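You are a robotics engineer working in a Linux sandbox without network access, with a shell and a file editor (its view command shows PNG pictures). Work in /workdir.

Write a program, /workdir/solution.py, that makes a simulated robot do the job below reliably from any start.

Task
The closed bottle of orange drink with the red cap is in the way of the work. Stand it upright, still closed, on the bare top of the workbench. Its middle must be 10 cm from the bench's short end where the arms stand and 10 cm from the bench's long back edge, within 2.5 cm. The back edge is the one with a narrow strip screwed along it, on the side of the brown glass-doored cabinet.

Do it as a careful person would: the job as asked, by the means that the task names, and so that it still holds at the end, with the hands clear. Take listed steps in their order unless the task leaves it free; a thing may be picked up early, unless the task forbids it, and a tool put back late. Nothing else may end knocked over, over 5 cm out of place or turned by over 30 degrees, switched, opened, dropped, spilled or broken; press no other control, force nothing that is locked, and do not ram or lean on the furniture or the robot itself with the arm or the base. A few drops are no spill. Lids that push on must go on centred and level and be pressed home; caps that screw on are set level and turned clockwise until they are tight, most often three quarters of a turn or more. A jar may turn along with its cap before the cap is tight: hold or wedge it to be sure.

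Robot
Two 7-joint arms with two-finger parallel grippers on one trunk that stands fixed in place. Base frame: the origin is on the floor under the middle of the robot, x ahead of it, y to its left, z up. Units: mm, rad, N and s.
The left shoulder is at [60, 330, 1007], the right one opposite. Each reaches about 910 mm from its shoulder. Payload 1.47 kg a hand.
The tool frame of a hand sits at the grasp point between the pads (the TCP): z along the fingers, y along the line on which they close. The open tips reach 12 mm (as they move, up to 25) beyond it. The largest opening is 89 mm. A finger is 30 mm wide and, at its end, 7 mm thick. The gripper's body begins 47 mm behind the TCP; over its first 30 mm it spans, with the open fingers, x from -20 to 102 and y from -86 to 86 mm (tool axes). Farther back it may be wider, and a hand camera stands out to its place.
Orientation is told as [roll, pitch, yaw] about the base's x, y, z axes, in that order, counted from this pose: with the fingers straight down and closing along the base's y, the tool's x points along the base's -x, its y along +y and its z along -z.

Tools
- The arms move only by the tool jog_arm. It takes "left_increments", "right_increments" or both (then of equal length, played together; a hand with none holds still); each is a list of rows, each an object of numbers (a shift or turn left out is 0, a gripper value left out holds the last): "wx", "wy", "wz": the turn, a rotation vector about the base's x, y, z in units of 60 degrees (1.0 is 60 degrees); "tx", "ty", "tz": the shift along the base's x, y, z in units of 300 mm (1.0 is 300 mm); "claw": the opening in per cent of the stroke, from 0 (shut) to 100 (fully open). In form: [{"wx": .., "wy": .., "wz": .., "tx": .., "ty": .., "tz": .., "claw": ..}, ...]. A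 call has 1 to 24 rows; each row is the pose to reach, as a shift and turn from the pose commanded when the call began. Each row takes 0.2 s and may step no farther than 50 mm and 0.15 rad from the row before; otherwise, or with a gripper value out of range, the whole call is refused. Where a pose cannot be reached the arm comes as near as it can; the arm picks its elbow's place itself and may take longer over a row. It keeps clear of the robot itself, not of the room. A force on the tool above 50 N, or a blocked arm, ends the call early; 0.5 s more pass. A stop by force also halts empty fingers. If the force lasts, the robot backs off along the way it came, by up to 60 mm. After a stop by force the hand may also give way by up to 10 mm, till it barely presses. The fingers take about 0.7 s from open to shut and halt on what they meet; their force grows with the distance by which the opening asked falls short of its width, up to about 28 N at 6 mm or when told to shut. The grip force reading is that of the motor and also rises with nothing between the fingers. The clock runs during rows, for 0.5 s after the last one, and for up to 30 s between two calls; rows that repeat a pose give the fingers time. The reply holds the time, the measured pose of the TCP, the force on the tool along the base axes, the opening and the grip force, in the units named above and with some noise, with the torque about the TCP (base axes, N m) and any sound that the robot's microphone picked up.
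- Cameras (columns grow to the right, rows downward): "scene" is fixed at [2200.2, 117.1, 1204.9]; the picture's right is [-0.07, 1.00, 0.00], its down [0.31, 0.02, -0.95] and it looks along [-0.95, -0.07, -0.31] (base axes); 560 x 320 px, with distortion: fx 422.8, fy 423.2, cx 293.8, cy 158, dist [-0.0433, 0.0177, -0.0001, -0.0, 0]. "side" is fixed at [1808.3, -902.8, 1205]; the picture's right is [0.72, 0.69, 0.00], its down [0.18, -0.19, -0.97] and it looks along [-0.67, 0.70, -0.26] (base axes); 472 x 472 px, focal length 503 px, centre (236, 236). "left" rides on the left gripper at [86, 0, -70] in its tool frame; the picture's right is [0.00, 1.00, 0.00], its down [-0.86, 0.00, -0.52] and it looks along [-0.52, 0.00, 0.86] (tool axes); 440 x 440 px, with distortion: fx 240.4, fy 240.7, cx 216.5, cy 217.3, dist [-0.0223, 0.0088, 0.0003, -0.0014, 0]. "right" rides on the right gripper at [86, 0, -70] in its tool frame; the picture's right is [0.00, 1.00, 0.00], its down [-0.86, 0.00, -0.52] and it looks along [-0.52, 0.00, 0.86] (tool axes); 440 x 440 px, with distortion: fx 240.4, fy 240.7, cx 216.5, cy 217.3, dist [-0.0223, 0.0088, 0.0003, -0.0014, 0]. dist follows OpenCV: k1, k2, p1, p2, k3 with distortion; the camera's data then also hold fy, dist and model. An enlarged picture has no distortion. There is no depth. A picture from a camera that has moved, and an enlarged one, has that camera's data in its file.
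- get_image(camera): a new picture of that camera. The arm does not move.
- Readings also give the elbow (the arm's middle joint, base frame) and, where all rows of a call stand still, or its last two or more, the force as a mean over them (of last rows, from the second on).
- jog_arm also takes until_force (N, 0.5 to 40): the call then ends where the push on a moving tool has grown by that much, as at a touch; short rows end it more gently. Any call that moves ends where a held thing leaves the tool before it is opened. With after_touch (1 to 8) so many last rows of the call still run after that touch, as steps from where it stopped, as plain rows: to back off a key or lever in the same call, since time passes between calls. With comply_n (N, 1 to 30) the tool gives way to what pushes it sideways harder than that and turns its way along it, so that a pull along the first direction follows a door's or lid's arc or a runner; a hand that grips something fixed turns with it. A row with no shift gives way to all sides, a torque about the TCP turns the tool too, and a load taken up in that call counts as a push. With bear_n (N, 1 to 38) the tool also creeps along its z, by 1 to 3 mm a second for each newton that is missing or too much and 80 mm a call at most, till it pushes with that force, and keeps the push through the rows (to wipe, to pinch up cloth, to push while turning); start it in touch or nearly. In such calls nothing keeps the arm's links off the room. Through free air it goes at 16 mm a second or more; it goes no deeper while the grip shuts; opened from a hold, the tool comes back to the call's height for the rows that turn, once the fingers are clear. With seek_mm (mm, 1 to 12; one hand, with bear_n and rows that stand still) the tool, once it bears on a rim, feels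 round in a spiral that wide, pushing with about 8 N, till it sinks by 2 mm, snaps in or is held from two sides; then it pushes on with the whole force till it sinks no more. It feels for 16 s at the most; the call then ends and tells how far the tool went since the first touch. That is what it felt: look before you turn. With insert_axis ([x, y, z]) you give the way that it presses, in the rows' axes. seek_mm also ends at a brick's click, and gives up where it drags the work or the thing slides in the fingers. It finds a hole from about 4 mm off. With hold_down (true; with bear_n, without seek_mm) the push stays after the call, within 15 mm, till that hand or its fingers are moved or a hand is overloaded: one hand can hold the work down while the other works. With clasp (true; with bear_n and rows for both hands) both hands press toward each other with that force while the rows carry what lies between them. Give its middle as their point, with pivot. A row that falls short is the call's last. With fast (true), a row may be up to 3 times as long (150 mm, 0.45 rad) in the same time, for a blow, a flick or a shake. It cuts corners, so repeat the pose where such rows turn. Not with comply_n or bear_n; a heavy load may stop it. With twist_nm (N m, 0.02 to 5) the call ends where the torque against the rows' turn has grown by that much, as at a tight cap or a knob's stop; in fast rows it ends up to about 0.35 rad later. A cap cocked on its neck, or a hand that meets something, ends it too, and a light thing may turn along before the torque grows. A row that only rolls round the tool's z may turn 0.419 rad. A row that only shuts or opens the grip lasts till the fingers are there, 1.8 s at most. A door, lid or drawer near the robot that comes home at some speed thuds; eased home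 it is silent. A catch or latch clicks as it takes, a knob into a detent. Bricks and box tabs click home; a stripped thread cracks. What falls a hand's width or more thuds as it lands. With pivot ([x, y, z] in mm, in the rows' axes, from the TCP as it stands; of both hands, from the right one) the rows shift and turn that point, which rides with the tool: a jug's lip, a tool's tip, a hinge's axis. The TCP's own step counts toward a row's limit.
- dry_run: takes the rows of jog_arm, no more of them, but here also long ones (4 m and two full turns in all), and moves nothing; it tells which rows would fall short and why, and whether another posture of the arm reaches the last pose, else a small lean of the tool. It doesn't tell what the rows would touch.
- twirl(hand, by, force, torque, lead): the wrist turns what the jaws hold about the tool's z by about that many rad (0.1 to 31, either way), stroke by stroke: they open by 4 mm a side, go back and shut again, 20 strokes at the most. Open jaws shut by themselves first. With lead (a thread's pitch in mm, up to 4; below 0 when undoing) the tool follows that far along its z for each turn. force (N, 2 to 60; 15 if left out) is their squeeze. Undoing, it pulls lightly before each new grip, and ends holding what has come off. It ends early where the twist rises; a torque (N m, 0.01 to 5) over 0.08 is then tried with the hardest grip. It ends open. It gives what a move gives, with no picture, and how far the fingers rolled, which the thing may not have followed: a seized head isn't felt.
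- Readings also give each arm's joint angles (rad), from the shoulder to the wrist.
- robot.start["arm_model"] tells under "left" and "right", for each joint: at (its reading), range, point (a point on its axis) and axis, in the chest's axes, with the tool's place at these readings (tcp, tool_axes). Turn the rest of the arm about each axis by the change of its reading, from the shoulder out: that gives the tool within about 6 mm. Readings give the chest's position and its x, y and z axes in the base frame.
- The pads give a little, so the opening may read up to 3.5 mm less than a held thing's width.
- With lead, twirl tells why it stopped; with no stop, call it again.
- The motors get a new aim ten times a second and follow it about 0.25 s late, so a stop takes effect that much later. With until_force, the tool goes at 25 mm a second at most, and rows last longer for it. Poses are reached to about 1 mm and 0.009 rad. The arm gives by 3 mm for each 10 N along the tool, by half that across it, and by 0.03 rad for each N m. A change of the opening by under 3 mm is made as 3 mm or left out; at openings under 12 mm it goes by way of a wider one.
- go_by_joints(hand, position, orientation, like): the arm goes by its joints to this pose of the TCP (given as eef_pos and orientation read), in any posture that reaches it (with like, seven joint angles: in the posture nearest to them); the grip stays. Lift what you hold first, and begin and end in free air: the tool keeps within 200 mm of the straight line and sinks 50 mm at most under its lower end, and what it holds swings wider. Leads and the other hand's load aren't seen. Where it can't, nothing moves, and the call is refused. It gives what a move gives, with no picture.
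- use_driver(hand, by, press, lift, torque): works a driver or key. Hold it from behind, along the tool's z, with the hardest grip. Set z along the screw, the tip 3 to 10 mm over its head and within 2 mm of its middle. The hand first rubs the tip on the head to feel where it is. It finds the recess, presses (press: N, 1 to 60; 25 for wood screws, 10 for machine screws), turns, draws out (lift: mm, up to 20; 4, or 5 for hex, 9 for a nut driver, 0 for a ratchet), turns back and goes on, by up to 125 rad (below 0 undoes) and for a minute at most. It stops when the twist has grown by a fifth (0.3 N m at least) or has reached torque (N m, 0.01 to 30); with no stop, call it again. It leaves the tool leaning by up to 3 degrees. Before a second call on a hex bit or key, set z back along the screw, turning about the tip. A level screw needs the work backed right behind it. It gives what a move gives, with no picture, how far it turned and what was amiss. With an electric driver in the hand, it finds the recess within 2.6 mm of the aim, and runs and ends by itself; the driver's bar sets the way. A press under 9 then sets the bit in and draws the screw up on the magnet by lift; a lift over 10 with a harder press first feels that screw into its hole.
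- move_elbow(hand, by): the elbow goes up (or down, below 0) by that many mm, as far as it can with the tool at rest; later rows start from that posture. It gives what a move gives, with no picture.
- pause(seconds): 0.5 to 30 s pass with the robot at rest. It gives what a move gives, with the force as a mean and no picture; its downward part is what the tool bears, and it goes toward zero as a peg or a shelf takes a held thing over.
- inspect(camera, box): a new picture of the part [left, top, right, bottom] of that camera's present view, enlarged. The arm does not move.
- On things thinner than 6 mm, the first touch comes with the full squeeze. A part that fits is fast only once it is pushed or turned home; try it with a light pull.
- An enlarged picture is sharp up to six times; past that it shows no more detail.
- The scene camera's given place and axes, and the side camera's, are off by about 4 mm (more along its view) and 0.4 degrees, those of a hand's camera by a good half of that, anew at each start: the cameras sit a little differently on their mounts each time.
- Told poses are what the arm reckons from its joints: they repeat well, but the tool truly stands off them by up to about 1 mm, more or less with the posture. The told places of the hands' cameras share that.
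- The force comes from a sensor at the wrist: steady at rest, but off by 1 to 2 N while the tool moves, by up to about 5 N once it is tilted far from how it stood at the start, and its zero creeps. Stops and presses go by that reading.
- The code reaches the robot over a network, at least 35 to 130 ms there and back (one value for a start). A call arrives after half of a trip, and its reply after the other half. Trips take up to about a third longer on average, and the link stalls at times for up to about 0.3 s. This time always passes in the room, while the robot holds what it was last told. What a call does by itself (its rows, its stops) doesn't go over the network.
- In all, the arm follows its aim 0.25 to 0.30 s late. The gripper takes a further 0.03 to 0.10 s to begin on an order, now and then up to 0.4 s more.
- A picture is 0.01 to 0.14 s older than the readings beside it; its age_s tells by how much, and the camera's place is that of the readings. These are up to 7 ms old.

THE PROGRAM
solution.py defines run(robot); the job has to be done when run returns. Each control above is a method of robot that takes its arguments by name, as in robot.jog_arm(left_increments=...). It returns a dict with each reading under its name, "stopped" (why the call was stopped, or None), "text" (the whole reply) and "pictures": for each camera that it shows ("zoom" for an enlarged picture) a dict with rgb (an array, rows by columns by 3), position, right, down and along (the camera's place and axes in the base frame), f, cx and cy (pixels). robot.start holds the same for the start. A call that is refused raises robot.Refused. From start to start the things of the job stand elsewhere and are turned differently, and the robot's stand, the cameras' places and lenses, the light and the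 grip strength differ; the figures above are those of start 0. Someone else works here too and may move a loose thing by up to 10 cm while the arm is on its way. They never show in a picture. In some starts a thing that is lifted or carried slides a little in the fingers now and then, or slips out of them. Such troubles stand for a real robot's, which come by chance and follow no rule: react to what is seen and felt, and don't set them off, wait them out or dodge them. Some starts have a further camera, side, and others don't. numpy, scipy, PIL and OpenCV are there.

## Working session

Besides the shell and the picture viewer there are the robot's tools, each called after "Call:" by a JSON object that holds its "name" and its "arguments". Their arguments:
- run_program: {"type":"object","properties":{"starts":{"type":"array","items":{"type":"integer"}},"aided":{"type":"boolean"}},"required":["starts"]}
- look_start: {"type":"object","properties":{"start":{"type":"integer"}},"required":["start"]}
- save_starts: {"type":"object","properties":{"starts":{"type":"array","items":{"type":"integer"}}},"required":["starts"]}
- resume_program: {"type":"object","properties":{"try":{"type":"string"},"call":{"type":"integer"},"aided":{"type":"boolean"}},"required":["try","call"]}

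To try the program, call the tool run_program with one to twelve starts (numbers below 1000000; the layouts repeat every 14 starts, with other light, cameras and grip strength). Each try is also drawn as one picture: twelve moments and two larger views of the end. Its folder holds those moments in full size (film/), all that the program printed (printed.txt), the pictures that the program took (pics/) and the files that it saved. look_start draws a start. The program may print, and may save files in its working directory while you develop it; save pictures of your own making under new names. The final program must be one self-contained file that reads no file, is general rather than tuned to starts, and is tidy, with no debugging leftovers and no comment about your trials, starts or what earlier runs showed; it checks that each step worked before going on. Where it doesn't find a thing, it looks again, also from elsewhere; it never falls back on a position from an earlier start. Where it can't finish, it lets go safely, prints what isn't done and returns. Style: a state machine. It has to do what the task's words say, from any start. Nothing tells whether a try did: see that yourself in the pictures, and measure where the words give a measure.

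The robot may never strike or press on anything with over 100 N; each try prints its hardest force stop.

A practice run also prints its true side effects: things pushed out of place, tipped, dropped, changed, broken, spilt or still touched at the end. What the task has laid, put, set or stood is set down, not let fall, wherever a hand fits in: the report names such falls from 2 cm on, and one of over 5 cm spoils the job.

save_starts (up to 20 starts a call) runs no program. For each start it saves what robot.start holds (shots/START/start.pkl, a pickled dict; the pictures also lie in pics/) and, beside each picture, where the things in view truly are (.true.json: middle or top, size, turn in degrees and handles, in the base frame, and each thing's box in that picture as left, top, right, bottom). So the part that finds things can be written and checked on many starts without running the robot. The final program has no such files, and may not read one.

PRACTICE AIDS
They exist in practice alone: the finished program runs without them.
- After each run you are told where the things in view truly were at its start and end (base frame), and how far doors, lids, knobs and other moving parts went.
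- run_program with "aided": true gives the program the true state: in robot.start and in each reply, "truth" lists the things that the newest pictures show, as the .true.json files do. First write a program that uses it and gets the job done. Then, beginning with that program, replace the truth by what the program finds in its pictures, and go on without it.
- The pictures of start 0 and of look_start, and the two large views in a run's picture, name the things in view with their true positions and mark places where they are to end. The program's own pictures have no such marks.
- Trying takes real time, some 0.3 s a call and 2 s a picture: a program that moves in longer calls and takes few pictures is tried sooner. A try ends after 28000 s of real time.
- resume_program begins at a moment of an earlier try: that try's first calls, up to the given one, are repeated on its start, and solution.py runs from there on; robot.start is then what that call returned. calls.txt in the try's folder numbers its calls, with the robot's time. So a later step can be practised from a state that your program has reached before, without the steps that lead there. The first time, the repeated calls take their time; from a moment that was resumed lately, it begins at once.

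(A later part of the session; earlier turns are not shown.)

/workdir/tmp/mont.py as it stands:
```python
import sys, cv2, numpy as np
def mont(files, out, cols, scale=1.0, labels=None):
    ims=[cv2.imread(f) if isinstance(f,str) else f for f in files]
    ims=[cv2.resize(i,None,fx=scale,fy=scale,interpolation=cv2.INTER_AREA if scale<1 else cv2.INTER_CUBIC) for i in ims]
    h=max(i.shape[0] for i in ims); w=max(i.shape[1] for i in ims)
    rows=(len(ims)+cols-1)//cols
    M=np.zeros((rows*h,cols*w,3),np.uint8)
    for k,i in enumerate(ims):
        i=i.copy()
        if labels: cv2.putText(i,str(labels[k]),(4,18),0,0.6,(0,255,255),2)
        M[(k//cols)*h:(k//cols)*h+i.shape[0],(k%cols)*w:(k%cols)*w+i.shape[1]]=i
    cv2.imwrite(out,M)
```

View /workdir/tmp/m_right.png

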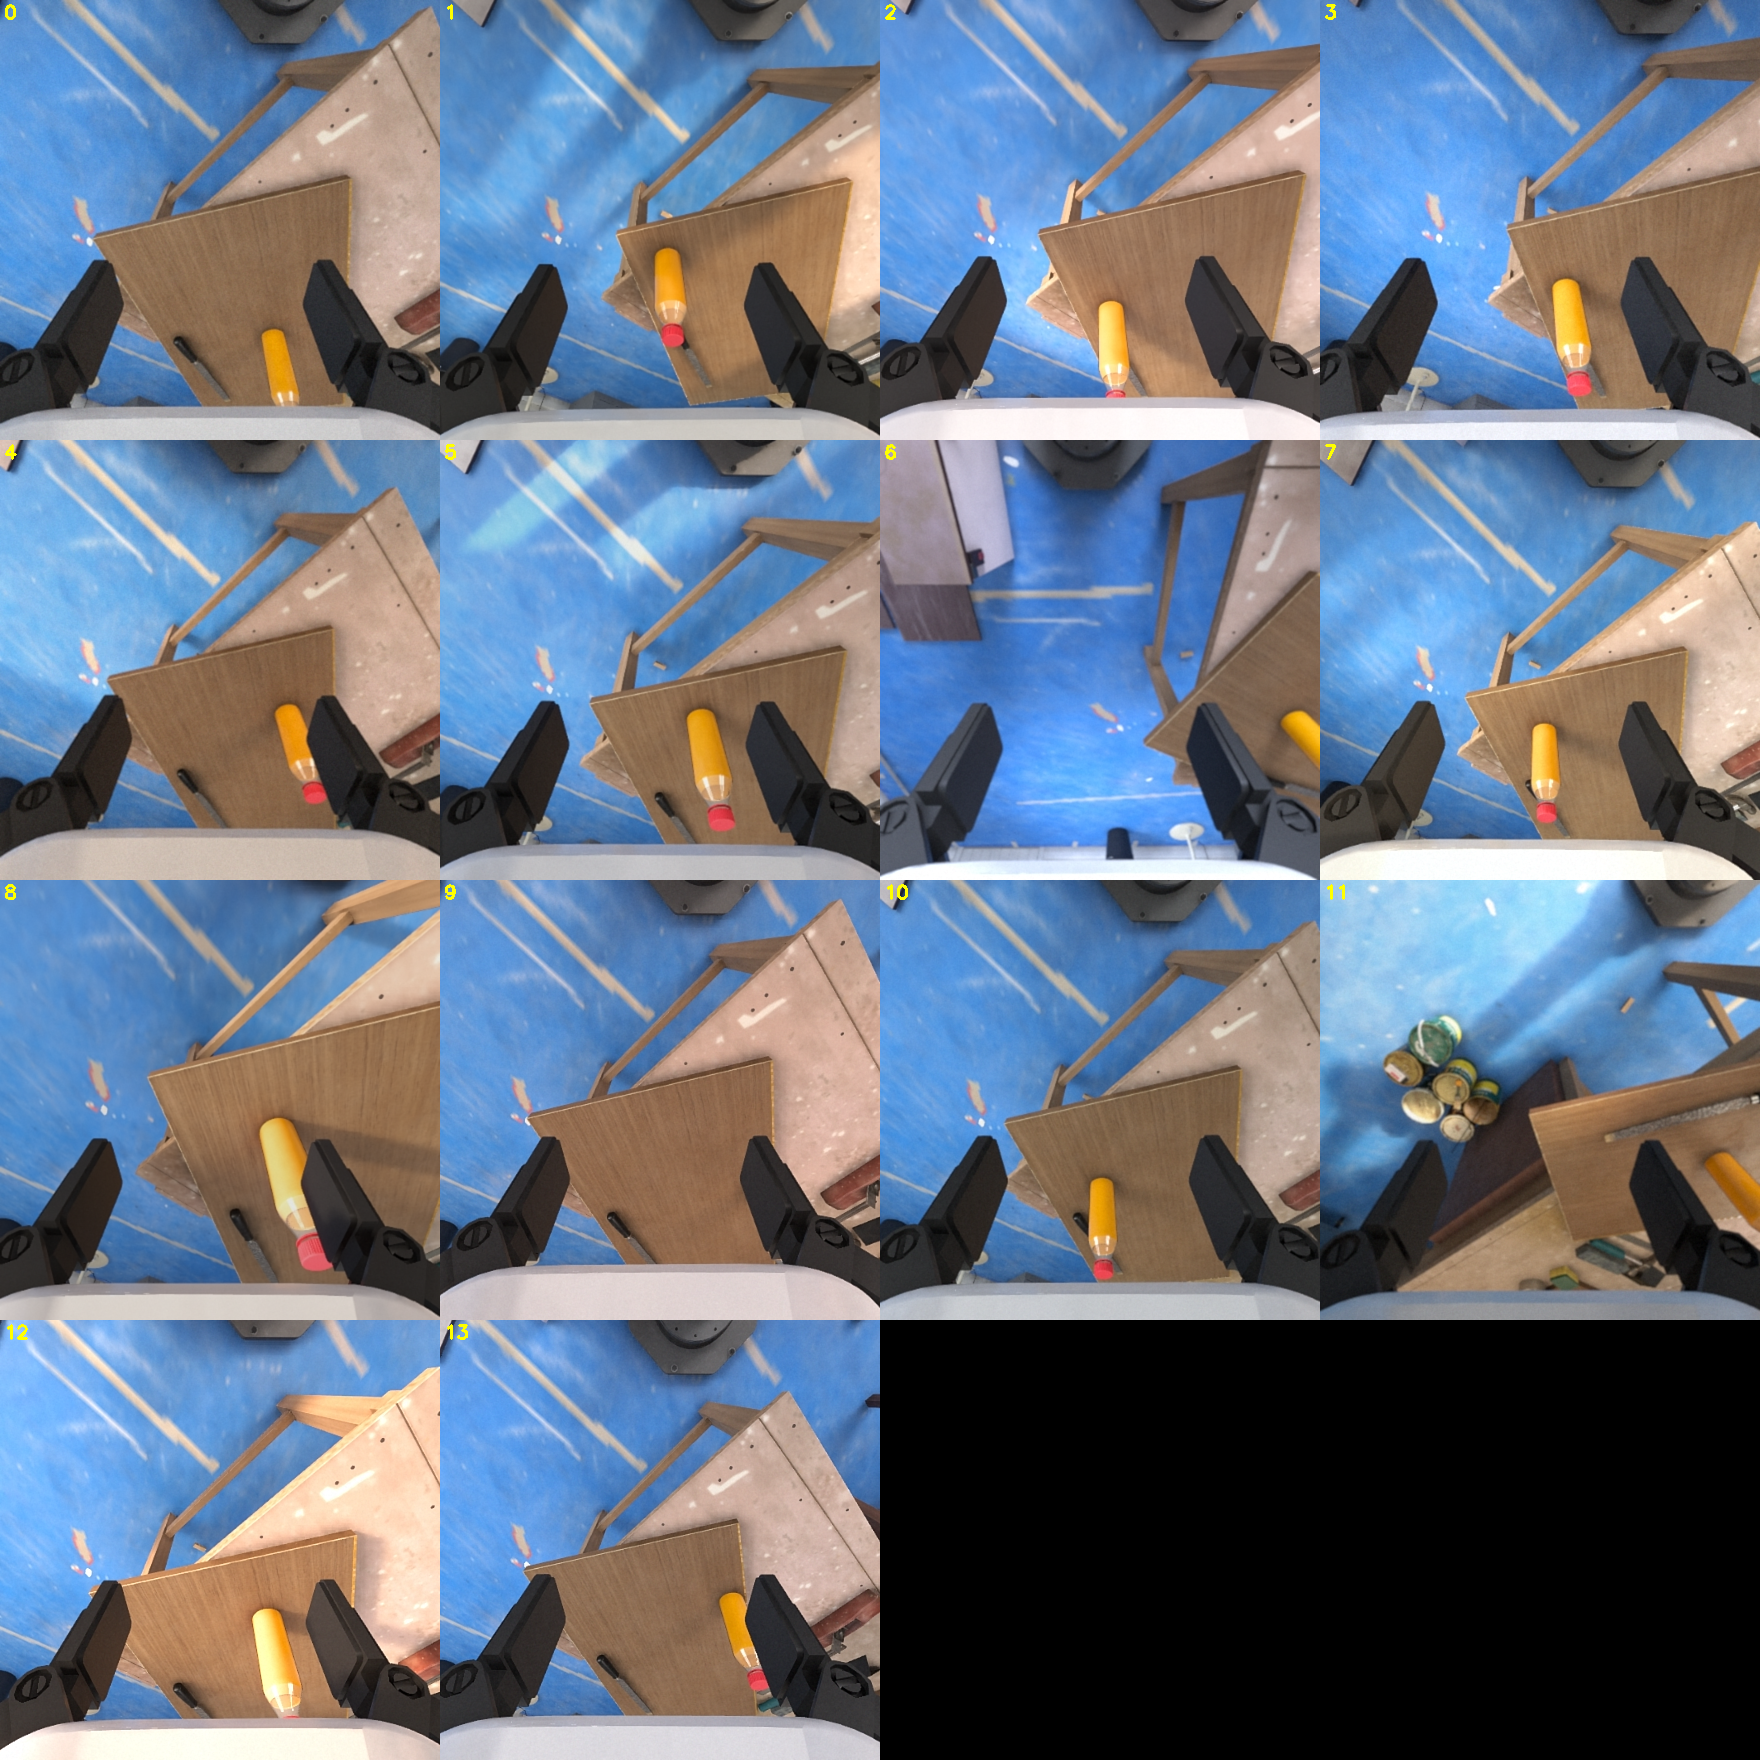

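View /workdir/tmp/m_side.png

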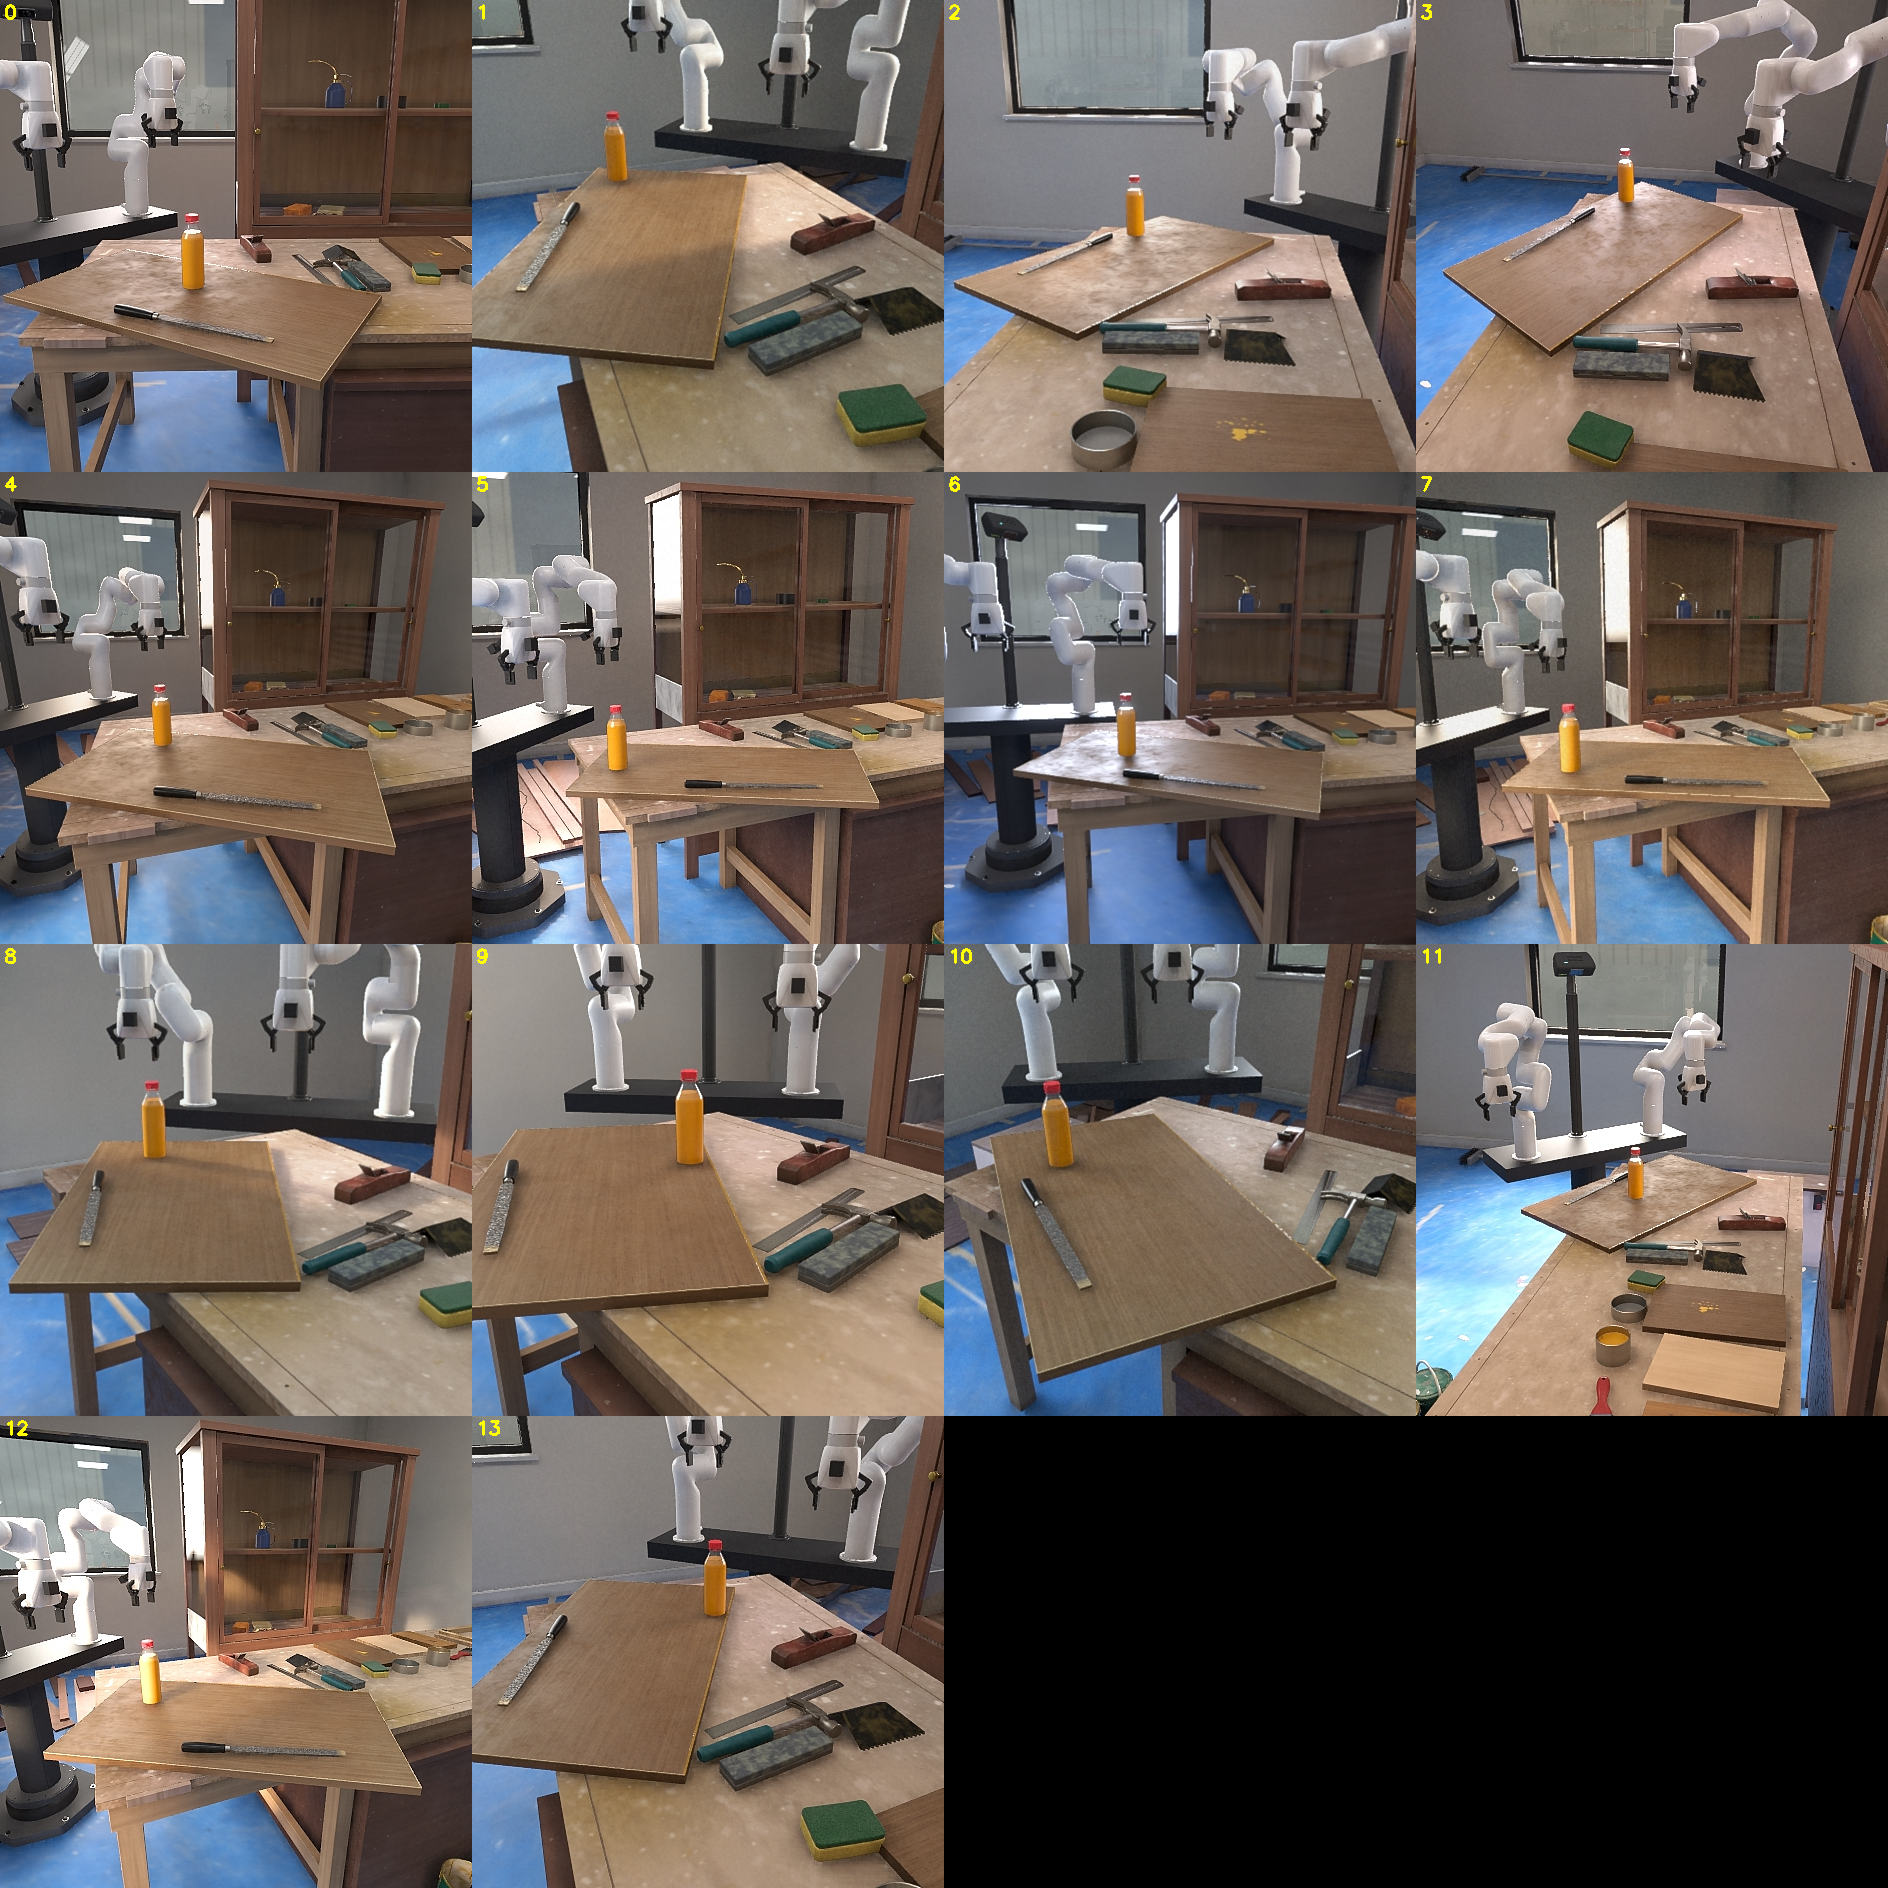

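Call:
{"name": "look_start", "arguments": {"start": 6}}

```text
clock: 0.0
left_eef_pos: [372.4, 524.6, 1067.6]
left_orientation: [0.0, 0.0, 0.0]
left_force: [0.0, 0.0, 0.0]
left_ft_torque: [0.0, 0.0, 0.0]
left_opening: 88.8
left_finger_force: 0.1
left_joint angles: [-0.901, -0.394, 0.279, 2.124, 0.108, 1.398, 2.48]
left_elbow: [30.0, 269.1, 1297.2]
right_eef_pos: [390.6, 26.9, 1051.8]
right_orientation: [0.0, 0.0, 0.0]
right_force: [0.0, 0.0, 0.0]
right_ft_torque: [0.0, 0.0, 0.0]
right_opening: 88.8
right_finger_force: 0.0
right_joint angles: [0.757, 0.024, 0.066, 1.77, -0.002, 1.349, -2.316]
right_elbow: [101.1, -287.0, 1299.0]
chest position: [-0.2, 0.1, 1007.1]
chest axes: [[1.0, 0.0, 0.0], [0.0, 1.0, 0.0], [0.0, 0.0, 1.0]]
pictures: runs/003_start6/pics/000_scene.png, runs/003_start6/pics/000_right.png, runs/003_start6/pics/000_left.png, runs/003_start6/pics/000_side.png
```

Call:
{"name": "look_start", "arguments": {"start": 11}}

```text
clock: 0.0
left_eef_pos: [448.6, 289.0, 995.6]
left_orientation: [-0.002, -0.002, 0.0]
left_force: [0.0, 0.0, 0.0]
left_ft_torque: [0.0, 0.0, 0.0]
left_opening: 88.9
left_finger_force: 0.0
left_joint angles: [1.494, -0.787, -1.073, 2.201, -0.679, 1.424, -2.449]
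left_elbow: [91.0, 522.9, 1232.1]
right_eef_pos: [395.9, -547.7, 1043.1]
right_orientation: [-0.002, 0.002, 0.0]
right_force: [0.0, 0.0, 0.0]
right_ft_torque: [0.0, 0.0, 0.0]
right_opening: 88.9
right_finger_force: 0.0
right_joint angles: [-1.157, -0.311, 0.504, 2.098, 0.152, 1.321, 2.433]
right_elbow: [64.9, -278.0, 1300.1]
chest position: [-0.0, 0.0, 1007.0]
chest axes: [[1.0, 0.0002, 0.0], [-0.0002, 1.0, 0.0], [0.0, 0.0, 1.0]]
pictures: runs/004_start11/pics/000_scene.png, runs/004_start11/pics/000_right.png, runs/004_start11/pics/000_left.png, runs/004_start11/pics/000_side.png
```

```bash
cd /workdir; python3 -c "
import sys; sys.path.insert(0,'tmp')
from mont import mont
mont([f'runs/{r}/pics/000_{c}.png' for r in ('003_start6','004_start11') for c in ('scene','left','right','side')],'tmp/m.png',4,0.9)
"
```

```text
(no output)
```

View /workdir/tmp/m.png

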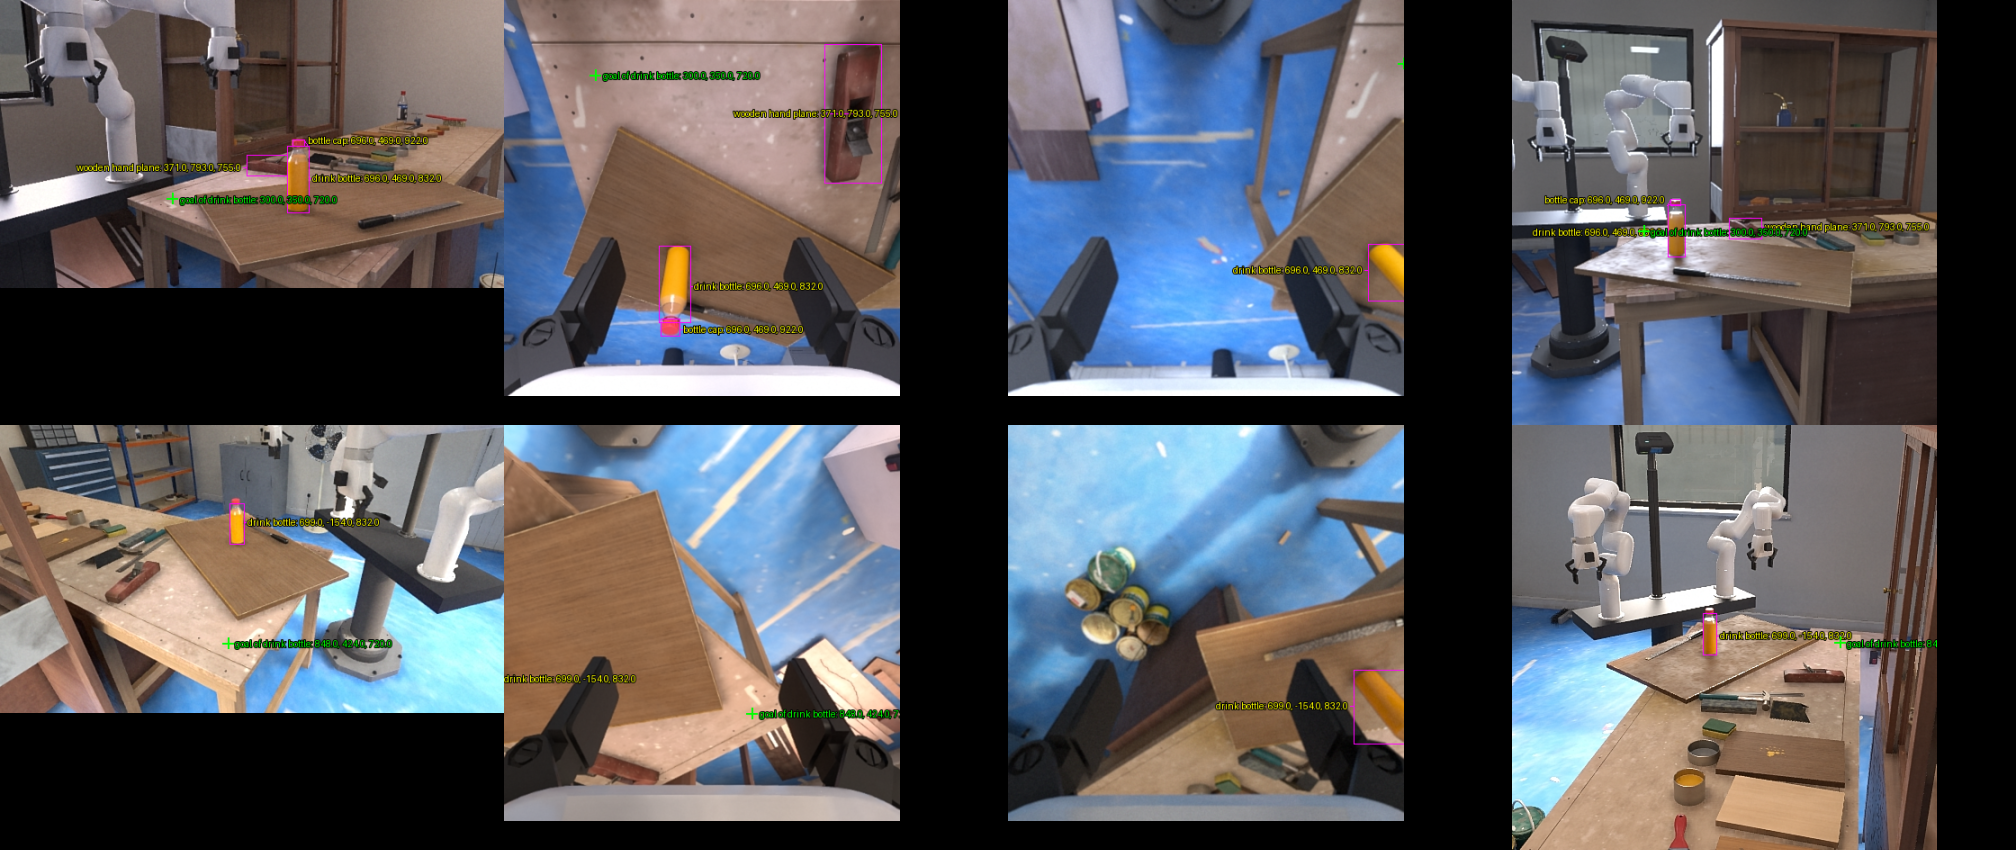

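Call:
{"name": "save_starts", "arguments": {"starts": [14,15,16,17,18,19,20,21,22,23,24,25,26,27,34,39,48,53,62,67]}}

```text
shots/14: start.pkl, pics/000_scene.true.json, pics/000_right.true.json, pics/000_left.true.json, pics/000_side.true.json
shots/15: start.pkl, pics/000_scene.true.json, pics/000_right.true.json, pics/000_left.true.json, pics/000_side.true.json
shots/16: start.pkl, pics/000_scene.true.json, pics/000_right.true.json, pics/000_left.true.json, pics/000_side.true.json
shots/17: start.pkl, pics/000_scene.true.json, pics/000_right.true.json, pics/000_left.true.json, pics/000_side.true.json
shots/18: start.pkl, pics/000_scene.true.json, pics/000_right.true.json, pics/000_left.true.json, pics/000_side.true.json
shots/19: start.pkl, pics/000_scene.true.json, pics/000_right.true.json, pics/000_left.true.json, pics/000_side.true.json
shots/20: start.pkl, pics/000_scene.true.json, pics/000_right.true.json, pics/000_left.true.json, pics/000_side.true.json
shots/21: start.pkl, pics/000_scene.true.json, pics/000_right.true.json, pics/000_left.true.json, pics/000_side.true.json
shots/22: start.pkl, pics/000_scene.true.json, pics/000_right.true.json, pics/000_left.true.json, pics/000_side.true.json
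shots/23: start.pkl, pics/000_scene.true.json, pics/000_right.true.json, pics/000_left.true.json, pics/000_side.true.json
shots/24: start.pkl, pics/000_scene.true.json, pics/000_right.true.json, pics/000_left.true.json, pics/000_side.true.json
shots/25: start.pkl, pics/000_scene.true.json, pics/000_right.true.json, pics/000_left.true.json, pics/000_side.true.json
shots/26: start.pkl, pics/000_scene.true.json, pics/000_right.true.json, pics/000_left.true.json, pics/000_side.true.json
shots/27: start.pkl, pics/000_scene.true.json, pics/000_right.true.json, pics/000_left.true.json, pics/000_side.true.json
shots/34: start.pkl, pics/000_scene.true.json, pics/000_right.true.json, pics/000_left.true.json, pics/000_side.true.json
shots/39: start.pkl, pics/000_scene.true.json, pics/000_right.true.json, pics/000_left.true.json, pics/000_side.true.json
shots/48: start.pkl, pics/000_scene.true.json, pics/000_right.true.json, pics/000_left.true.json, pics/000_side.true.json
shots/53: start.pkl, pics/000_scene.true.json, pics/000_right.true.json, pics/000_left.true.json, pics/000_side.true.json
shots/62: start.pkl, pics/000_scene.true.json, pics/000_right.true.json, pics/000_left.true.json, pics/000_side.true.json
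shots/67: start.pkl, pics/000_scene.true.json, pics/000_right.true.json, pics/000_left.true.json, pics/000_side.true.json
```

```bash
cd /workdir; cat > tmp/truth.py <<'E'
import pickle,json,glob,os,numpy as np
def starts(): return sorted(int(os.path.basename(p)) for p in glob.glob('/workdir/shots/*'))
def load(s): return pickle.load(open(f'/workdir/shots/{s}/start.pkl','rb'))
def truth(s):
    T={}
    for f in glob.glob(f'/workdir/shots/{s}/pics/*.true.json'):
        for x in json.load(open(f))['things']: T[x['name']]=x
    b=T['near bench end']; a=np.radians(b['yaw']); R=np.array([[np.cos(a),-np.sin(a)],[np.sin(a),np.cos(a)]])
    c=np.array(b['top'][:2])
    return dict(bottle=np.array(T['drink bottle']['centre']),goal=c+R@[-290,-350],corner=c+R@[-390,-450],yaw=a,R=R,z=b['top'][2],T=T)
E
python3 -c "
import sys; sys.path.insert(0,'tmp')
from truth import *
for s in sorted(starts(),key=lambda s:(s%14,s)):
    d=load(s);t=truth(s)
    sh=np.array([[60,330],[60,-330]])
    print(s,s%14,'bot',t['bottle'],'local',(t['R'].T@(t['bottle'][:2]-t['corner'])).round(),'corner',t['corner'].round(),round(np.degrees(t['yaw'])),t['z'],'db',np.linalg.norm(sh-t['bottle'][:2],axis=1).round(),'dg',np.linalg.norm(sh-t['goal'],axis=1).round(),list(d['pictures']),d['pictures']['scene']['position'],d['pictures']['scene']['rgb'].shape,round(d['pictures']['left']['f']),d['pictures']['left']['rgb'].shape)
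"
```

```text
0 0 bot [875. -82. 832.] local [527. 361.] corner [247.  36.] -45 720.0 db [913. 852.] dg [441. 491.] ['scene', 'right', 'left', 'side'] [2200.2  117.1 1204.9] (320, 560, 3) 240 (440, 440, 3)
14 0 bot [875. -82. 832.] local [527. 361.] corner [247.  36.] -45 720.0 db [913. 852.] dg [441. 491.] ['scene', 'right', 'left', 'side'] [1715.7 -960.4 1299.9] (320, 560, 3) 240 (440, 440, 3)
1 1 bot [ 678. -307.  832.] local [546.  12.] corner [283.  71.] -45 720.0 db [888. 618.] dg [447. 542.] ['scene', 'right', 'left', 'side'] [1761.4 -403.9 1222.7] (320, 560, 3) 240 (440, 440, 3)
15 1 bot [ 678. -307.  832.] local [546.  12.] corner [283.  71.] -45 720.0 db [888. 618.] dg [447. 542.] ['scene', 'right', 'left', 'side'] [1776.3  536.  1232.5] (320, 560, 3) 240 (440, 440, 3)
2 2 bot [ 787. -309.  832.] local [625. 138.] corner [247.  36.] -45 720.0 db [968. 727.] dg [441. 491.] ['scene', 'right', 'left', 'side'] [1739.1  545.9 1172.8] (320, 560, 3) 240 (440, 440, 3)
16 2 bot [ 787. -309.  832.] local [625. 138.] corner [247.  36.] -45 720.0 db [968. 727.] dg [441. 491.] ['scene', 'right', 'left', 'side'] [1270.2 1041.2 1188.6] (320, 560, 3) 240 (440, 440, 3)
3 3 bot [ 728. -336.  832.] local [603.  77.] corner [247.  36.] -45 720.0 db [943. 668.] dg [441. 491.] ['scene', 'right', 'left', 'side'] [1567.4 -723.9 1073.5] (320, 560, 3) 240 (440, 440, 3)
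17 3 bot [ 728. -336.  832.] local [603.  77.] corner [247.  36.] -45 720.0 db [943. 668.] dg [441. 491.] ['scene', 'right', 'left', 'side'] [1614.5 1121.  1499.9] (320, 560, 3) 240 (440, 440, 3)
4 4 bot [742.  11. 832.] local [367. 233.] corner [318. 106.] -45 720.0 db [753. 762.] dg [458. 591.] ['scene', 'right', 'left', 'side'] [1441.4 1057.  1069.1] (320, 560, 3) 240 (440, 440, 3)
18 4 bot [742.  11. 832.] local [367. 232.] corner [318. 107.] -45 720.0 db [753. 762.] dg [458. 592.] ['scene', 'right', 'left', 'side'] [1604.5 1363.2 1124.5] (320, 560, 3) 240 (440, 440, 3)
5 5 bot [ 690. -234.  832.] local [454.  72.] corner [318.  36.] -45 720.0 db [846. 637.] dg [496. 541.] ['scene', 'right', 'left', 'side'] [1801.2  480.3 1281.6] (320, 560, 3) 240 (440, 440, 3)
19 5 bot [ 690. -234.  832.] local [454.  72.] corner [318.  36.] -45 720.0 db [846. 637.] dg [496. 541.] ['scene', 'right', 'left', 'side'] [1603.   846.2 1154.6] (320, 560, 3) 240 (440, 440, 3)
6 6 bot [696. 469. 832.] local [496. 219.] corner [200. 250.] 0 720.0 db [ 651. 1021.] dg [241. 721.] ['scene', 'right', 'left', 'side'] [1229.6 -338.5 1105.3] (320, 560, 3) 240 (440, 440, 3)
20 6 bot [696. 469. 832.] local [496. 219.] corner [200. 250.] 0 720.0 db [ 651. 1021.] dg [241. 721.] ['scene', 'right', 'left', 'side'] [1160.8 1888.6 1355.4] (320, 560, 3) 240 (440, 440, 3)
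34 6 bot [696. 469. 832.] local [496. 219.] corner [200. 250.] 0 720.0 db [ 651. 1021.] dg [241. 721.] ['scene', 'right', 'left', 'side'] [ 997.7 1590.3 1254.8] (320, 560, 3) 240 (440, 440, 3)
48 6 bot [696. 469. 832.] local [496. 219.] corner [200. 250.] 0 720.0 db [ 651. 1021.] dg [241. 721.] ['scene', 'right', 'left', 'side'] [1675.4  644.8 1168.5] (320, 560, 3) 240 (440, 440, 3)
62 6 bot [696. 469. 832.] local [496. 219.] corner [200. 250.] 0 720.0 db [ 651. 1021.] dg [241. 721.] ['scene', 'right', 'left', 'side'] [ 988.8 1594.9 1258.7] (320, 560, 3) 240 (440, 440, 3)
7 7 bot [ 753. -276.  832.] local [528.  87.] corner [318.  36.] -45 720.0 db [921. 695.] dg [496. 541.] ['scene', 'right', 'left', 'side'] [1574.7  884.6 1094. ] (320, 560, 3) 240 (440, 440, 3)
21 7 bot [ 753. -276.  832.] local [528.  87.] corner [318.  36.] -45 720.0 db [921. 695.] dg [496. 541.] ['scene', 'right', 'left', 'side'] [1857.1  392.1 1218.6] (320, 560, 3) 240 (440, 440, 3)
8 8 bot [ 676. -257.  832.] local [510.  96.] corner [247.  36.] -45 720.0 db [851. 620.] dg [441. 491.] ['scene', 'right', 'left', 'side'] [1685.7  666.6 1149.6] (320, 560, 3) 240 (440, 440, 3)
22 8 bot [ 676. -257.  832.] local [510.  96.] corner [247.  36.] -45 720.0 db [851. 620.] dg [441. 491.] ['scene', 'right', 'left', 'side'] [1325.   974.2 1273.1] (320, 560, 3) 240 (440, 440, 3)
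9 9 bot [822.  70. 832.] local [382. 381.] corner [283.  71.] -45 720.0 db [805. 861.] dg [447. 542.] ['scene', 'right', 'left', 'side'] [1353.9 -848.8 1089.3] (320, 560, 3) 240 (440, 440, 3)
23 9 bot [822.  70. 832.] local [382. 381.] corner [283.  71.] -45 720.0 db [805. 861.] dg [447. 542.] ['scene', 'right', 'left', 'side'] [1521.7 -728.7 1095.3] (320, 560, 3) 240 (440, 440, 3)
10 10 bot [ 803. -215.  832.] local [570. 166.] corner [283.  71.] -45 720.0 db [921. 752.] dg [447. 542.] ['scene', 'right', 'left', 'side'] [1368.9 1014.7 1229.7] (320, 560, 3) 240 (440, 440, 3)
24 10 bot [ 803. -215.  832.] local [570. 166.] corner [283.  71.] -45 720.0 db [921. 752.] dg [447. 542.] ['scene', 'right', 'left', 'side'] [1830.5 -205.4 1182.3] (320, 560, 3) 240 (440, 440, 3)
11 11 bot [ 699. -154.  832.] local [615. 403.] corner [849. 566.] -135 720.0 db [802. 663.] dg [ 794. 1091.] ['scene', 'right', 'left', 'side'] [ 912.7  950.4 1252.2] (320, 560, 3) 240 (440, 440, 3)
25 11 bot [ 699. -154.  832.] local [615. 403.] corner [849. 566.] -135 720.0 db [802. 663.] dg [ 794. 1091.] ['scene', 'right', 'left', 'side'] [1319.2  784.1 1245.9] (320, 560, 3) 240 (440, 440, 3)
39 11 bot [ 699. -154.  832.] local [615. 403.] corner [849. 566.] -135 720.0 db [802. 663.] dg [ 794. 1091.] ['scene', 'right', 'left', 'side'] [1564.  -742.4 1207.6] (320, 560, 3) 240 (440, 440, 3)
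53 11 bot [ 699. -154.  832.] local [615. 403.] corner [849. 566.] -135 720.0 db [802. 663.] dg [ 794. 1091.] ['scene', 'right', 'left', 'side'] [ 1278.9 -1076.8  1121.1] (320, 560, 3) 240 (440, 440, 3)
67 11 bot [ 699. -154.  832.] local [615. 403.] corner [849. 566.] -135 720.0 db [802. 663.] dg [ 794. 1091.] ['scene', 'right', 'left', 'side'] [1510.9 -827.2 1222. ] (320, 560, 3) 240 (440, 440, 3)
12 12 bot [753. -90. 832.] local [397. 169.] corner [353.  72.] -45 720.0 db [810. 733.] dg [506. 592.] ['scene', 'right', 'left', 'side'] [2100.2  737.4 1396.1] (320, 560, 3) 240 (440, 440, 3)
26 12 bot [753. -90. 832.] local [397. 169.] corner [353.  72.] -45 720.0 db [810. 733.] dg [506. 592.] ['scene', 'right', 'left', 'side'] [1832.  1137.9 1296.6] (320, 560, 3) 240 (440, 440, 3)
13 13 bot [702.  48. 832.] local [312. 280.] corner [283.  71.] -45 720.0 db [701. 745.] dg [447. 542.] ['scene', 'right', 'left', 'side'] [ 1323.2 -1188.8  1354. ] (320, 560, 3) 240 (440, 440, 3)
27 13 bot [702.  48. 832.] local [312. 280.] corner [283.  71.] -45 720.0 db [701. 745.] dg [447. 542.] ['scene', 'right', 'left', 'side'] [1582.6 -676.  1076.4] (320, 560, 3) 240 (440, 440, 3)
```

```bash
cd /workdir; cat > solution.py <<'E'
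import numpy as np, time
def show(tag, r):
    print('==', tag, {k: (v if k not in ('pictures', 'arm_model') else list(v)) for k, v in r.items()})
def run(robot):
    print([a for a in dir(robot) if not a.startswith('_')])
    r = robot.jog_arm(left_increments=[{'tz': 0.1}, {'tz': 0.2}]); show('jog', r)
    r = robot.dry_run(right_increments=[{'tx': 0.5}, {'tx': 1.0}, {'tx': 2.0}]); show('dry', r)
    r = robot.dry_run(right_increments=[{'tx': 0.3}]); show('dry', r)
    r = robot.get_image(camera='left'); show('img', r)
    r = robot.inspect(camera='side', box=[130, 60, 210, 160]); show('insp', r)
    print({k: v for k, v in r['pictures']['zoom'].items() if k != 'rgb'}, r['pictures']['zoom']['rgb'].shape)
    r = robot.inspect(camera='side', box=[150, 205, 240, 295])
    r = robot.inspect(camera='left', box=[0, 0, 220, 220])
    r = robot.pause(seconds=1.0); show('pause', r)
    try:
        r = robot.go_by_joints(hand='right', position=[600, -200, 1000], orientation=[0, -1.2, 0]); show('go', r)
    except robot.Refused as e:
        print('refused', e)
    r = robot.get_image(camera='right')
    r = robot.get_image(camera='side')
E
```

```text
(no output)
```

Call:
{"name": "run_program", "arguments": {"starts": [0], "aided": true}}

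```text
start 0: the program ran to its end; ended at 6 s after 11 calls; force stops 0; side effects: none; picture: runs/006_start0/film.png
truly, at the start (base frame, mm): drink bottle middle [875.0, -82.0, 832.0], turned -66.0 degrees; near bench end top [841.0, 78.0, 720.0], turned -45.0 degrees
truly, at the end (base frame, mm): drink bottle middle [875.0, -82.0, 832.0], turned -66.0 degrees; near bench end top [841.0, 78.0, 720.0], turned -45.0 degrees; bottle cap middle [875.0, -82.0, 922.0], turned -66.0 degrees; large laminated panel middle [920.0, -121.0, 729.0], turned 15.0 degrees
0.328, 1.339, -2.536], 'right_elbow': [41.1, -446.1, 1281.1], 'chest position': [0.1, 0.2, 1007.0], 'chest axes': [[1.0, 0.0, 0.0], [0.0, 1.0, 0.0], [0.0, 0.0, 1.0]], 'truth': [{'name': 'drink bottle', 'centre': [875.0, -82.0, 832.0], 'size': [58.0, 58.0, 188.0], 'yaw': -66.0, 'tilt': 0, 'foot_top_z': [738.0, 926.0]}, {'name': 'near bench end', 'top': [841.0, 78.0, 720.0], 'size': [740.0, 860.0], 'yaw': -45.0}], 'pictures': []}
== go {'stopped': None, 'text': 'clock: 6.1\nleft_eef_pos: [417.7, 199.5, 1124.1]\nleft_orientation: [0.002, 0.002, 0.002]\nleft_force: [-0.1, -0.2, 0.2]\nleft_ft_torque: [0.05, -0.01, -0.01]\nleft_opening: 88.8\nleft_finger_force: 0.1\nleft_joint angles: [1.26, -0.435, -0.688, 1.895, -0.271, 1.592, -2.525]\nleft_elbow: [65.2, 423.0, 1290.1]\nright_eef_pos: [600.2, -199.5, 999.9]\nright_orientation: [-0.01, -1.201, 0.007]\nright_force: [1.6, 1.5, -0.6]\nright_ft_torque: [-0.09, 0.01, -0.22]\nright_opening: 88.8\nright_finger_force: 0.0\nright_joint angles: [0.435, -0.08, -0.169, 2.33, -2.421, 0.393, -0.6]\nright_elbow: [88.9, -325.9, 1302.9]\nchest position: [0.1, 0.2, 1007.0]\nchest axes: [[1.0, 0.0, 0.0], [0.0, 1.0, 0.0], [0.0, 0.0, 1.0]]', 'clock':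 6.1, 'left_eef_pos': [417.7, 199.5, 1124.1], 'left_orientation': [0.002, 0.002, 0.002], 'left_force': [-0.1, -0.2, 0.2], 'left_ft_torque': [0.05, -0.01, -0.01], 'left_opening': 88.8, 'left_finger_force': 0.1, 'left_joint angles': [1.26, -0.435, -0.688, 1.895, -0.271, 1.592, -2.525], 'left_elbow': [65.2, 423.0, 1290.1], 'right_eef_pos': [600.2, -199.5, 999.9], 'right_orientation': [-0.01, -1.201, 0.007], 'right_force': [1.6, 1.5, -0.6], 'right_ft_torque': [-0.09, 0.01, -0.22], 'right_opening': 88.8, 'right_finger_force': 0.0, 'right_joint angles': [0.435, -0.08, -0.169, 2.33, -2.421, 0.393, -0.6], 'right_elbow': [88.9, -325.9, 1302.9], 'chest position': [0.1, 0.2, 1007.0], 'chest axes': [[1.0, 0.0, 0.0], [0.0, 1.0, 0.0], [0.0, 0.0, 1.0]], 'truth': [{'name': 'drink bottle', 'centre': [875.0, -82.0, 832.0], 'size': [58.0, 58.0, 188.0], 'yaw': -66.0, 'tilt': 0, 'foot_top_z': [738.0, 926.0]}, {'name': 'near bench end', 'top': [841.0, 78.0, 720.0], 'size': [740.0, 860.0], 'yaw': -45.0}, {'name': 'bottle cap', 'centre': [875.0, -82.0, 922.0], 'size': [33.0, 33.0, 14.0], 'yaw': -66.0, 'tilt': 0, 'foot_top_z': [915.0, 929.0]}, {'name': 'large laminated panel', 'centre': [920.0, -121.0, 729.0], 'size': [823.0, 460.0, 18.0], 'yaw': 15.0, 'tilt': 0, 'foot_top_z': [720.0, 738.0]}], 'pictures': []}
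```

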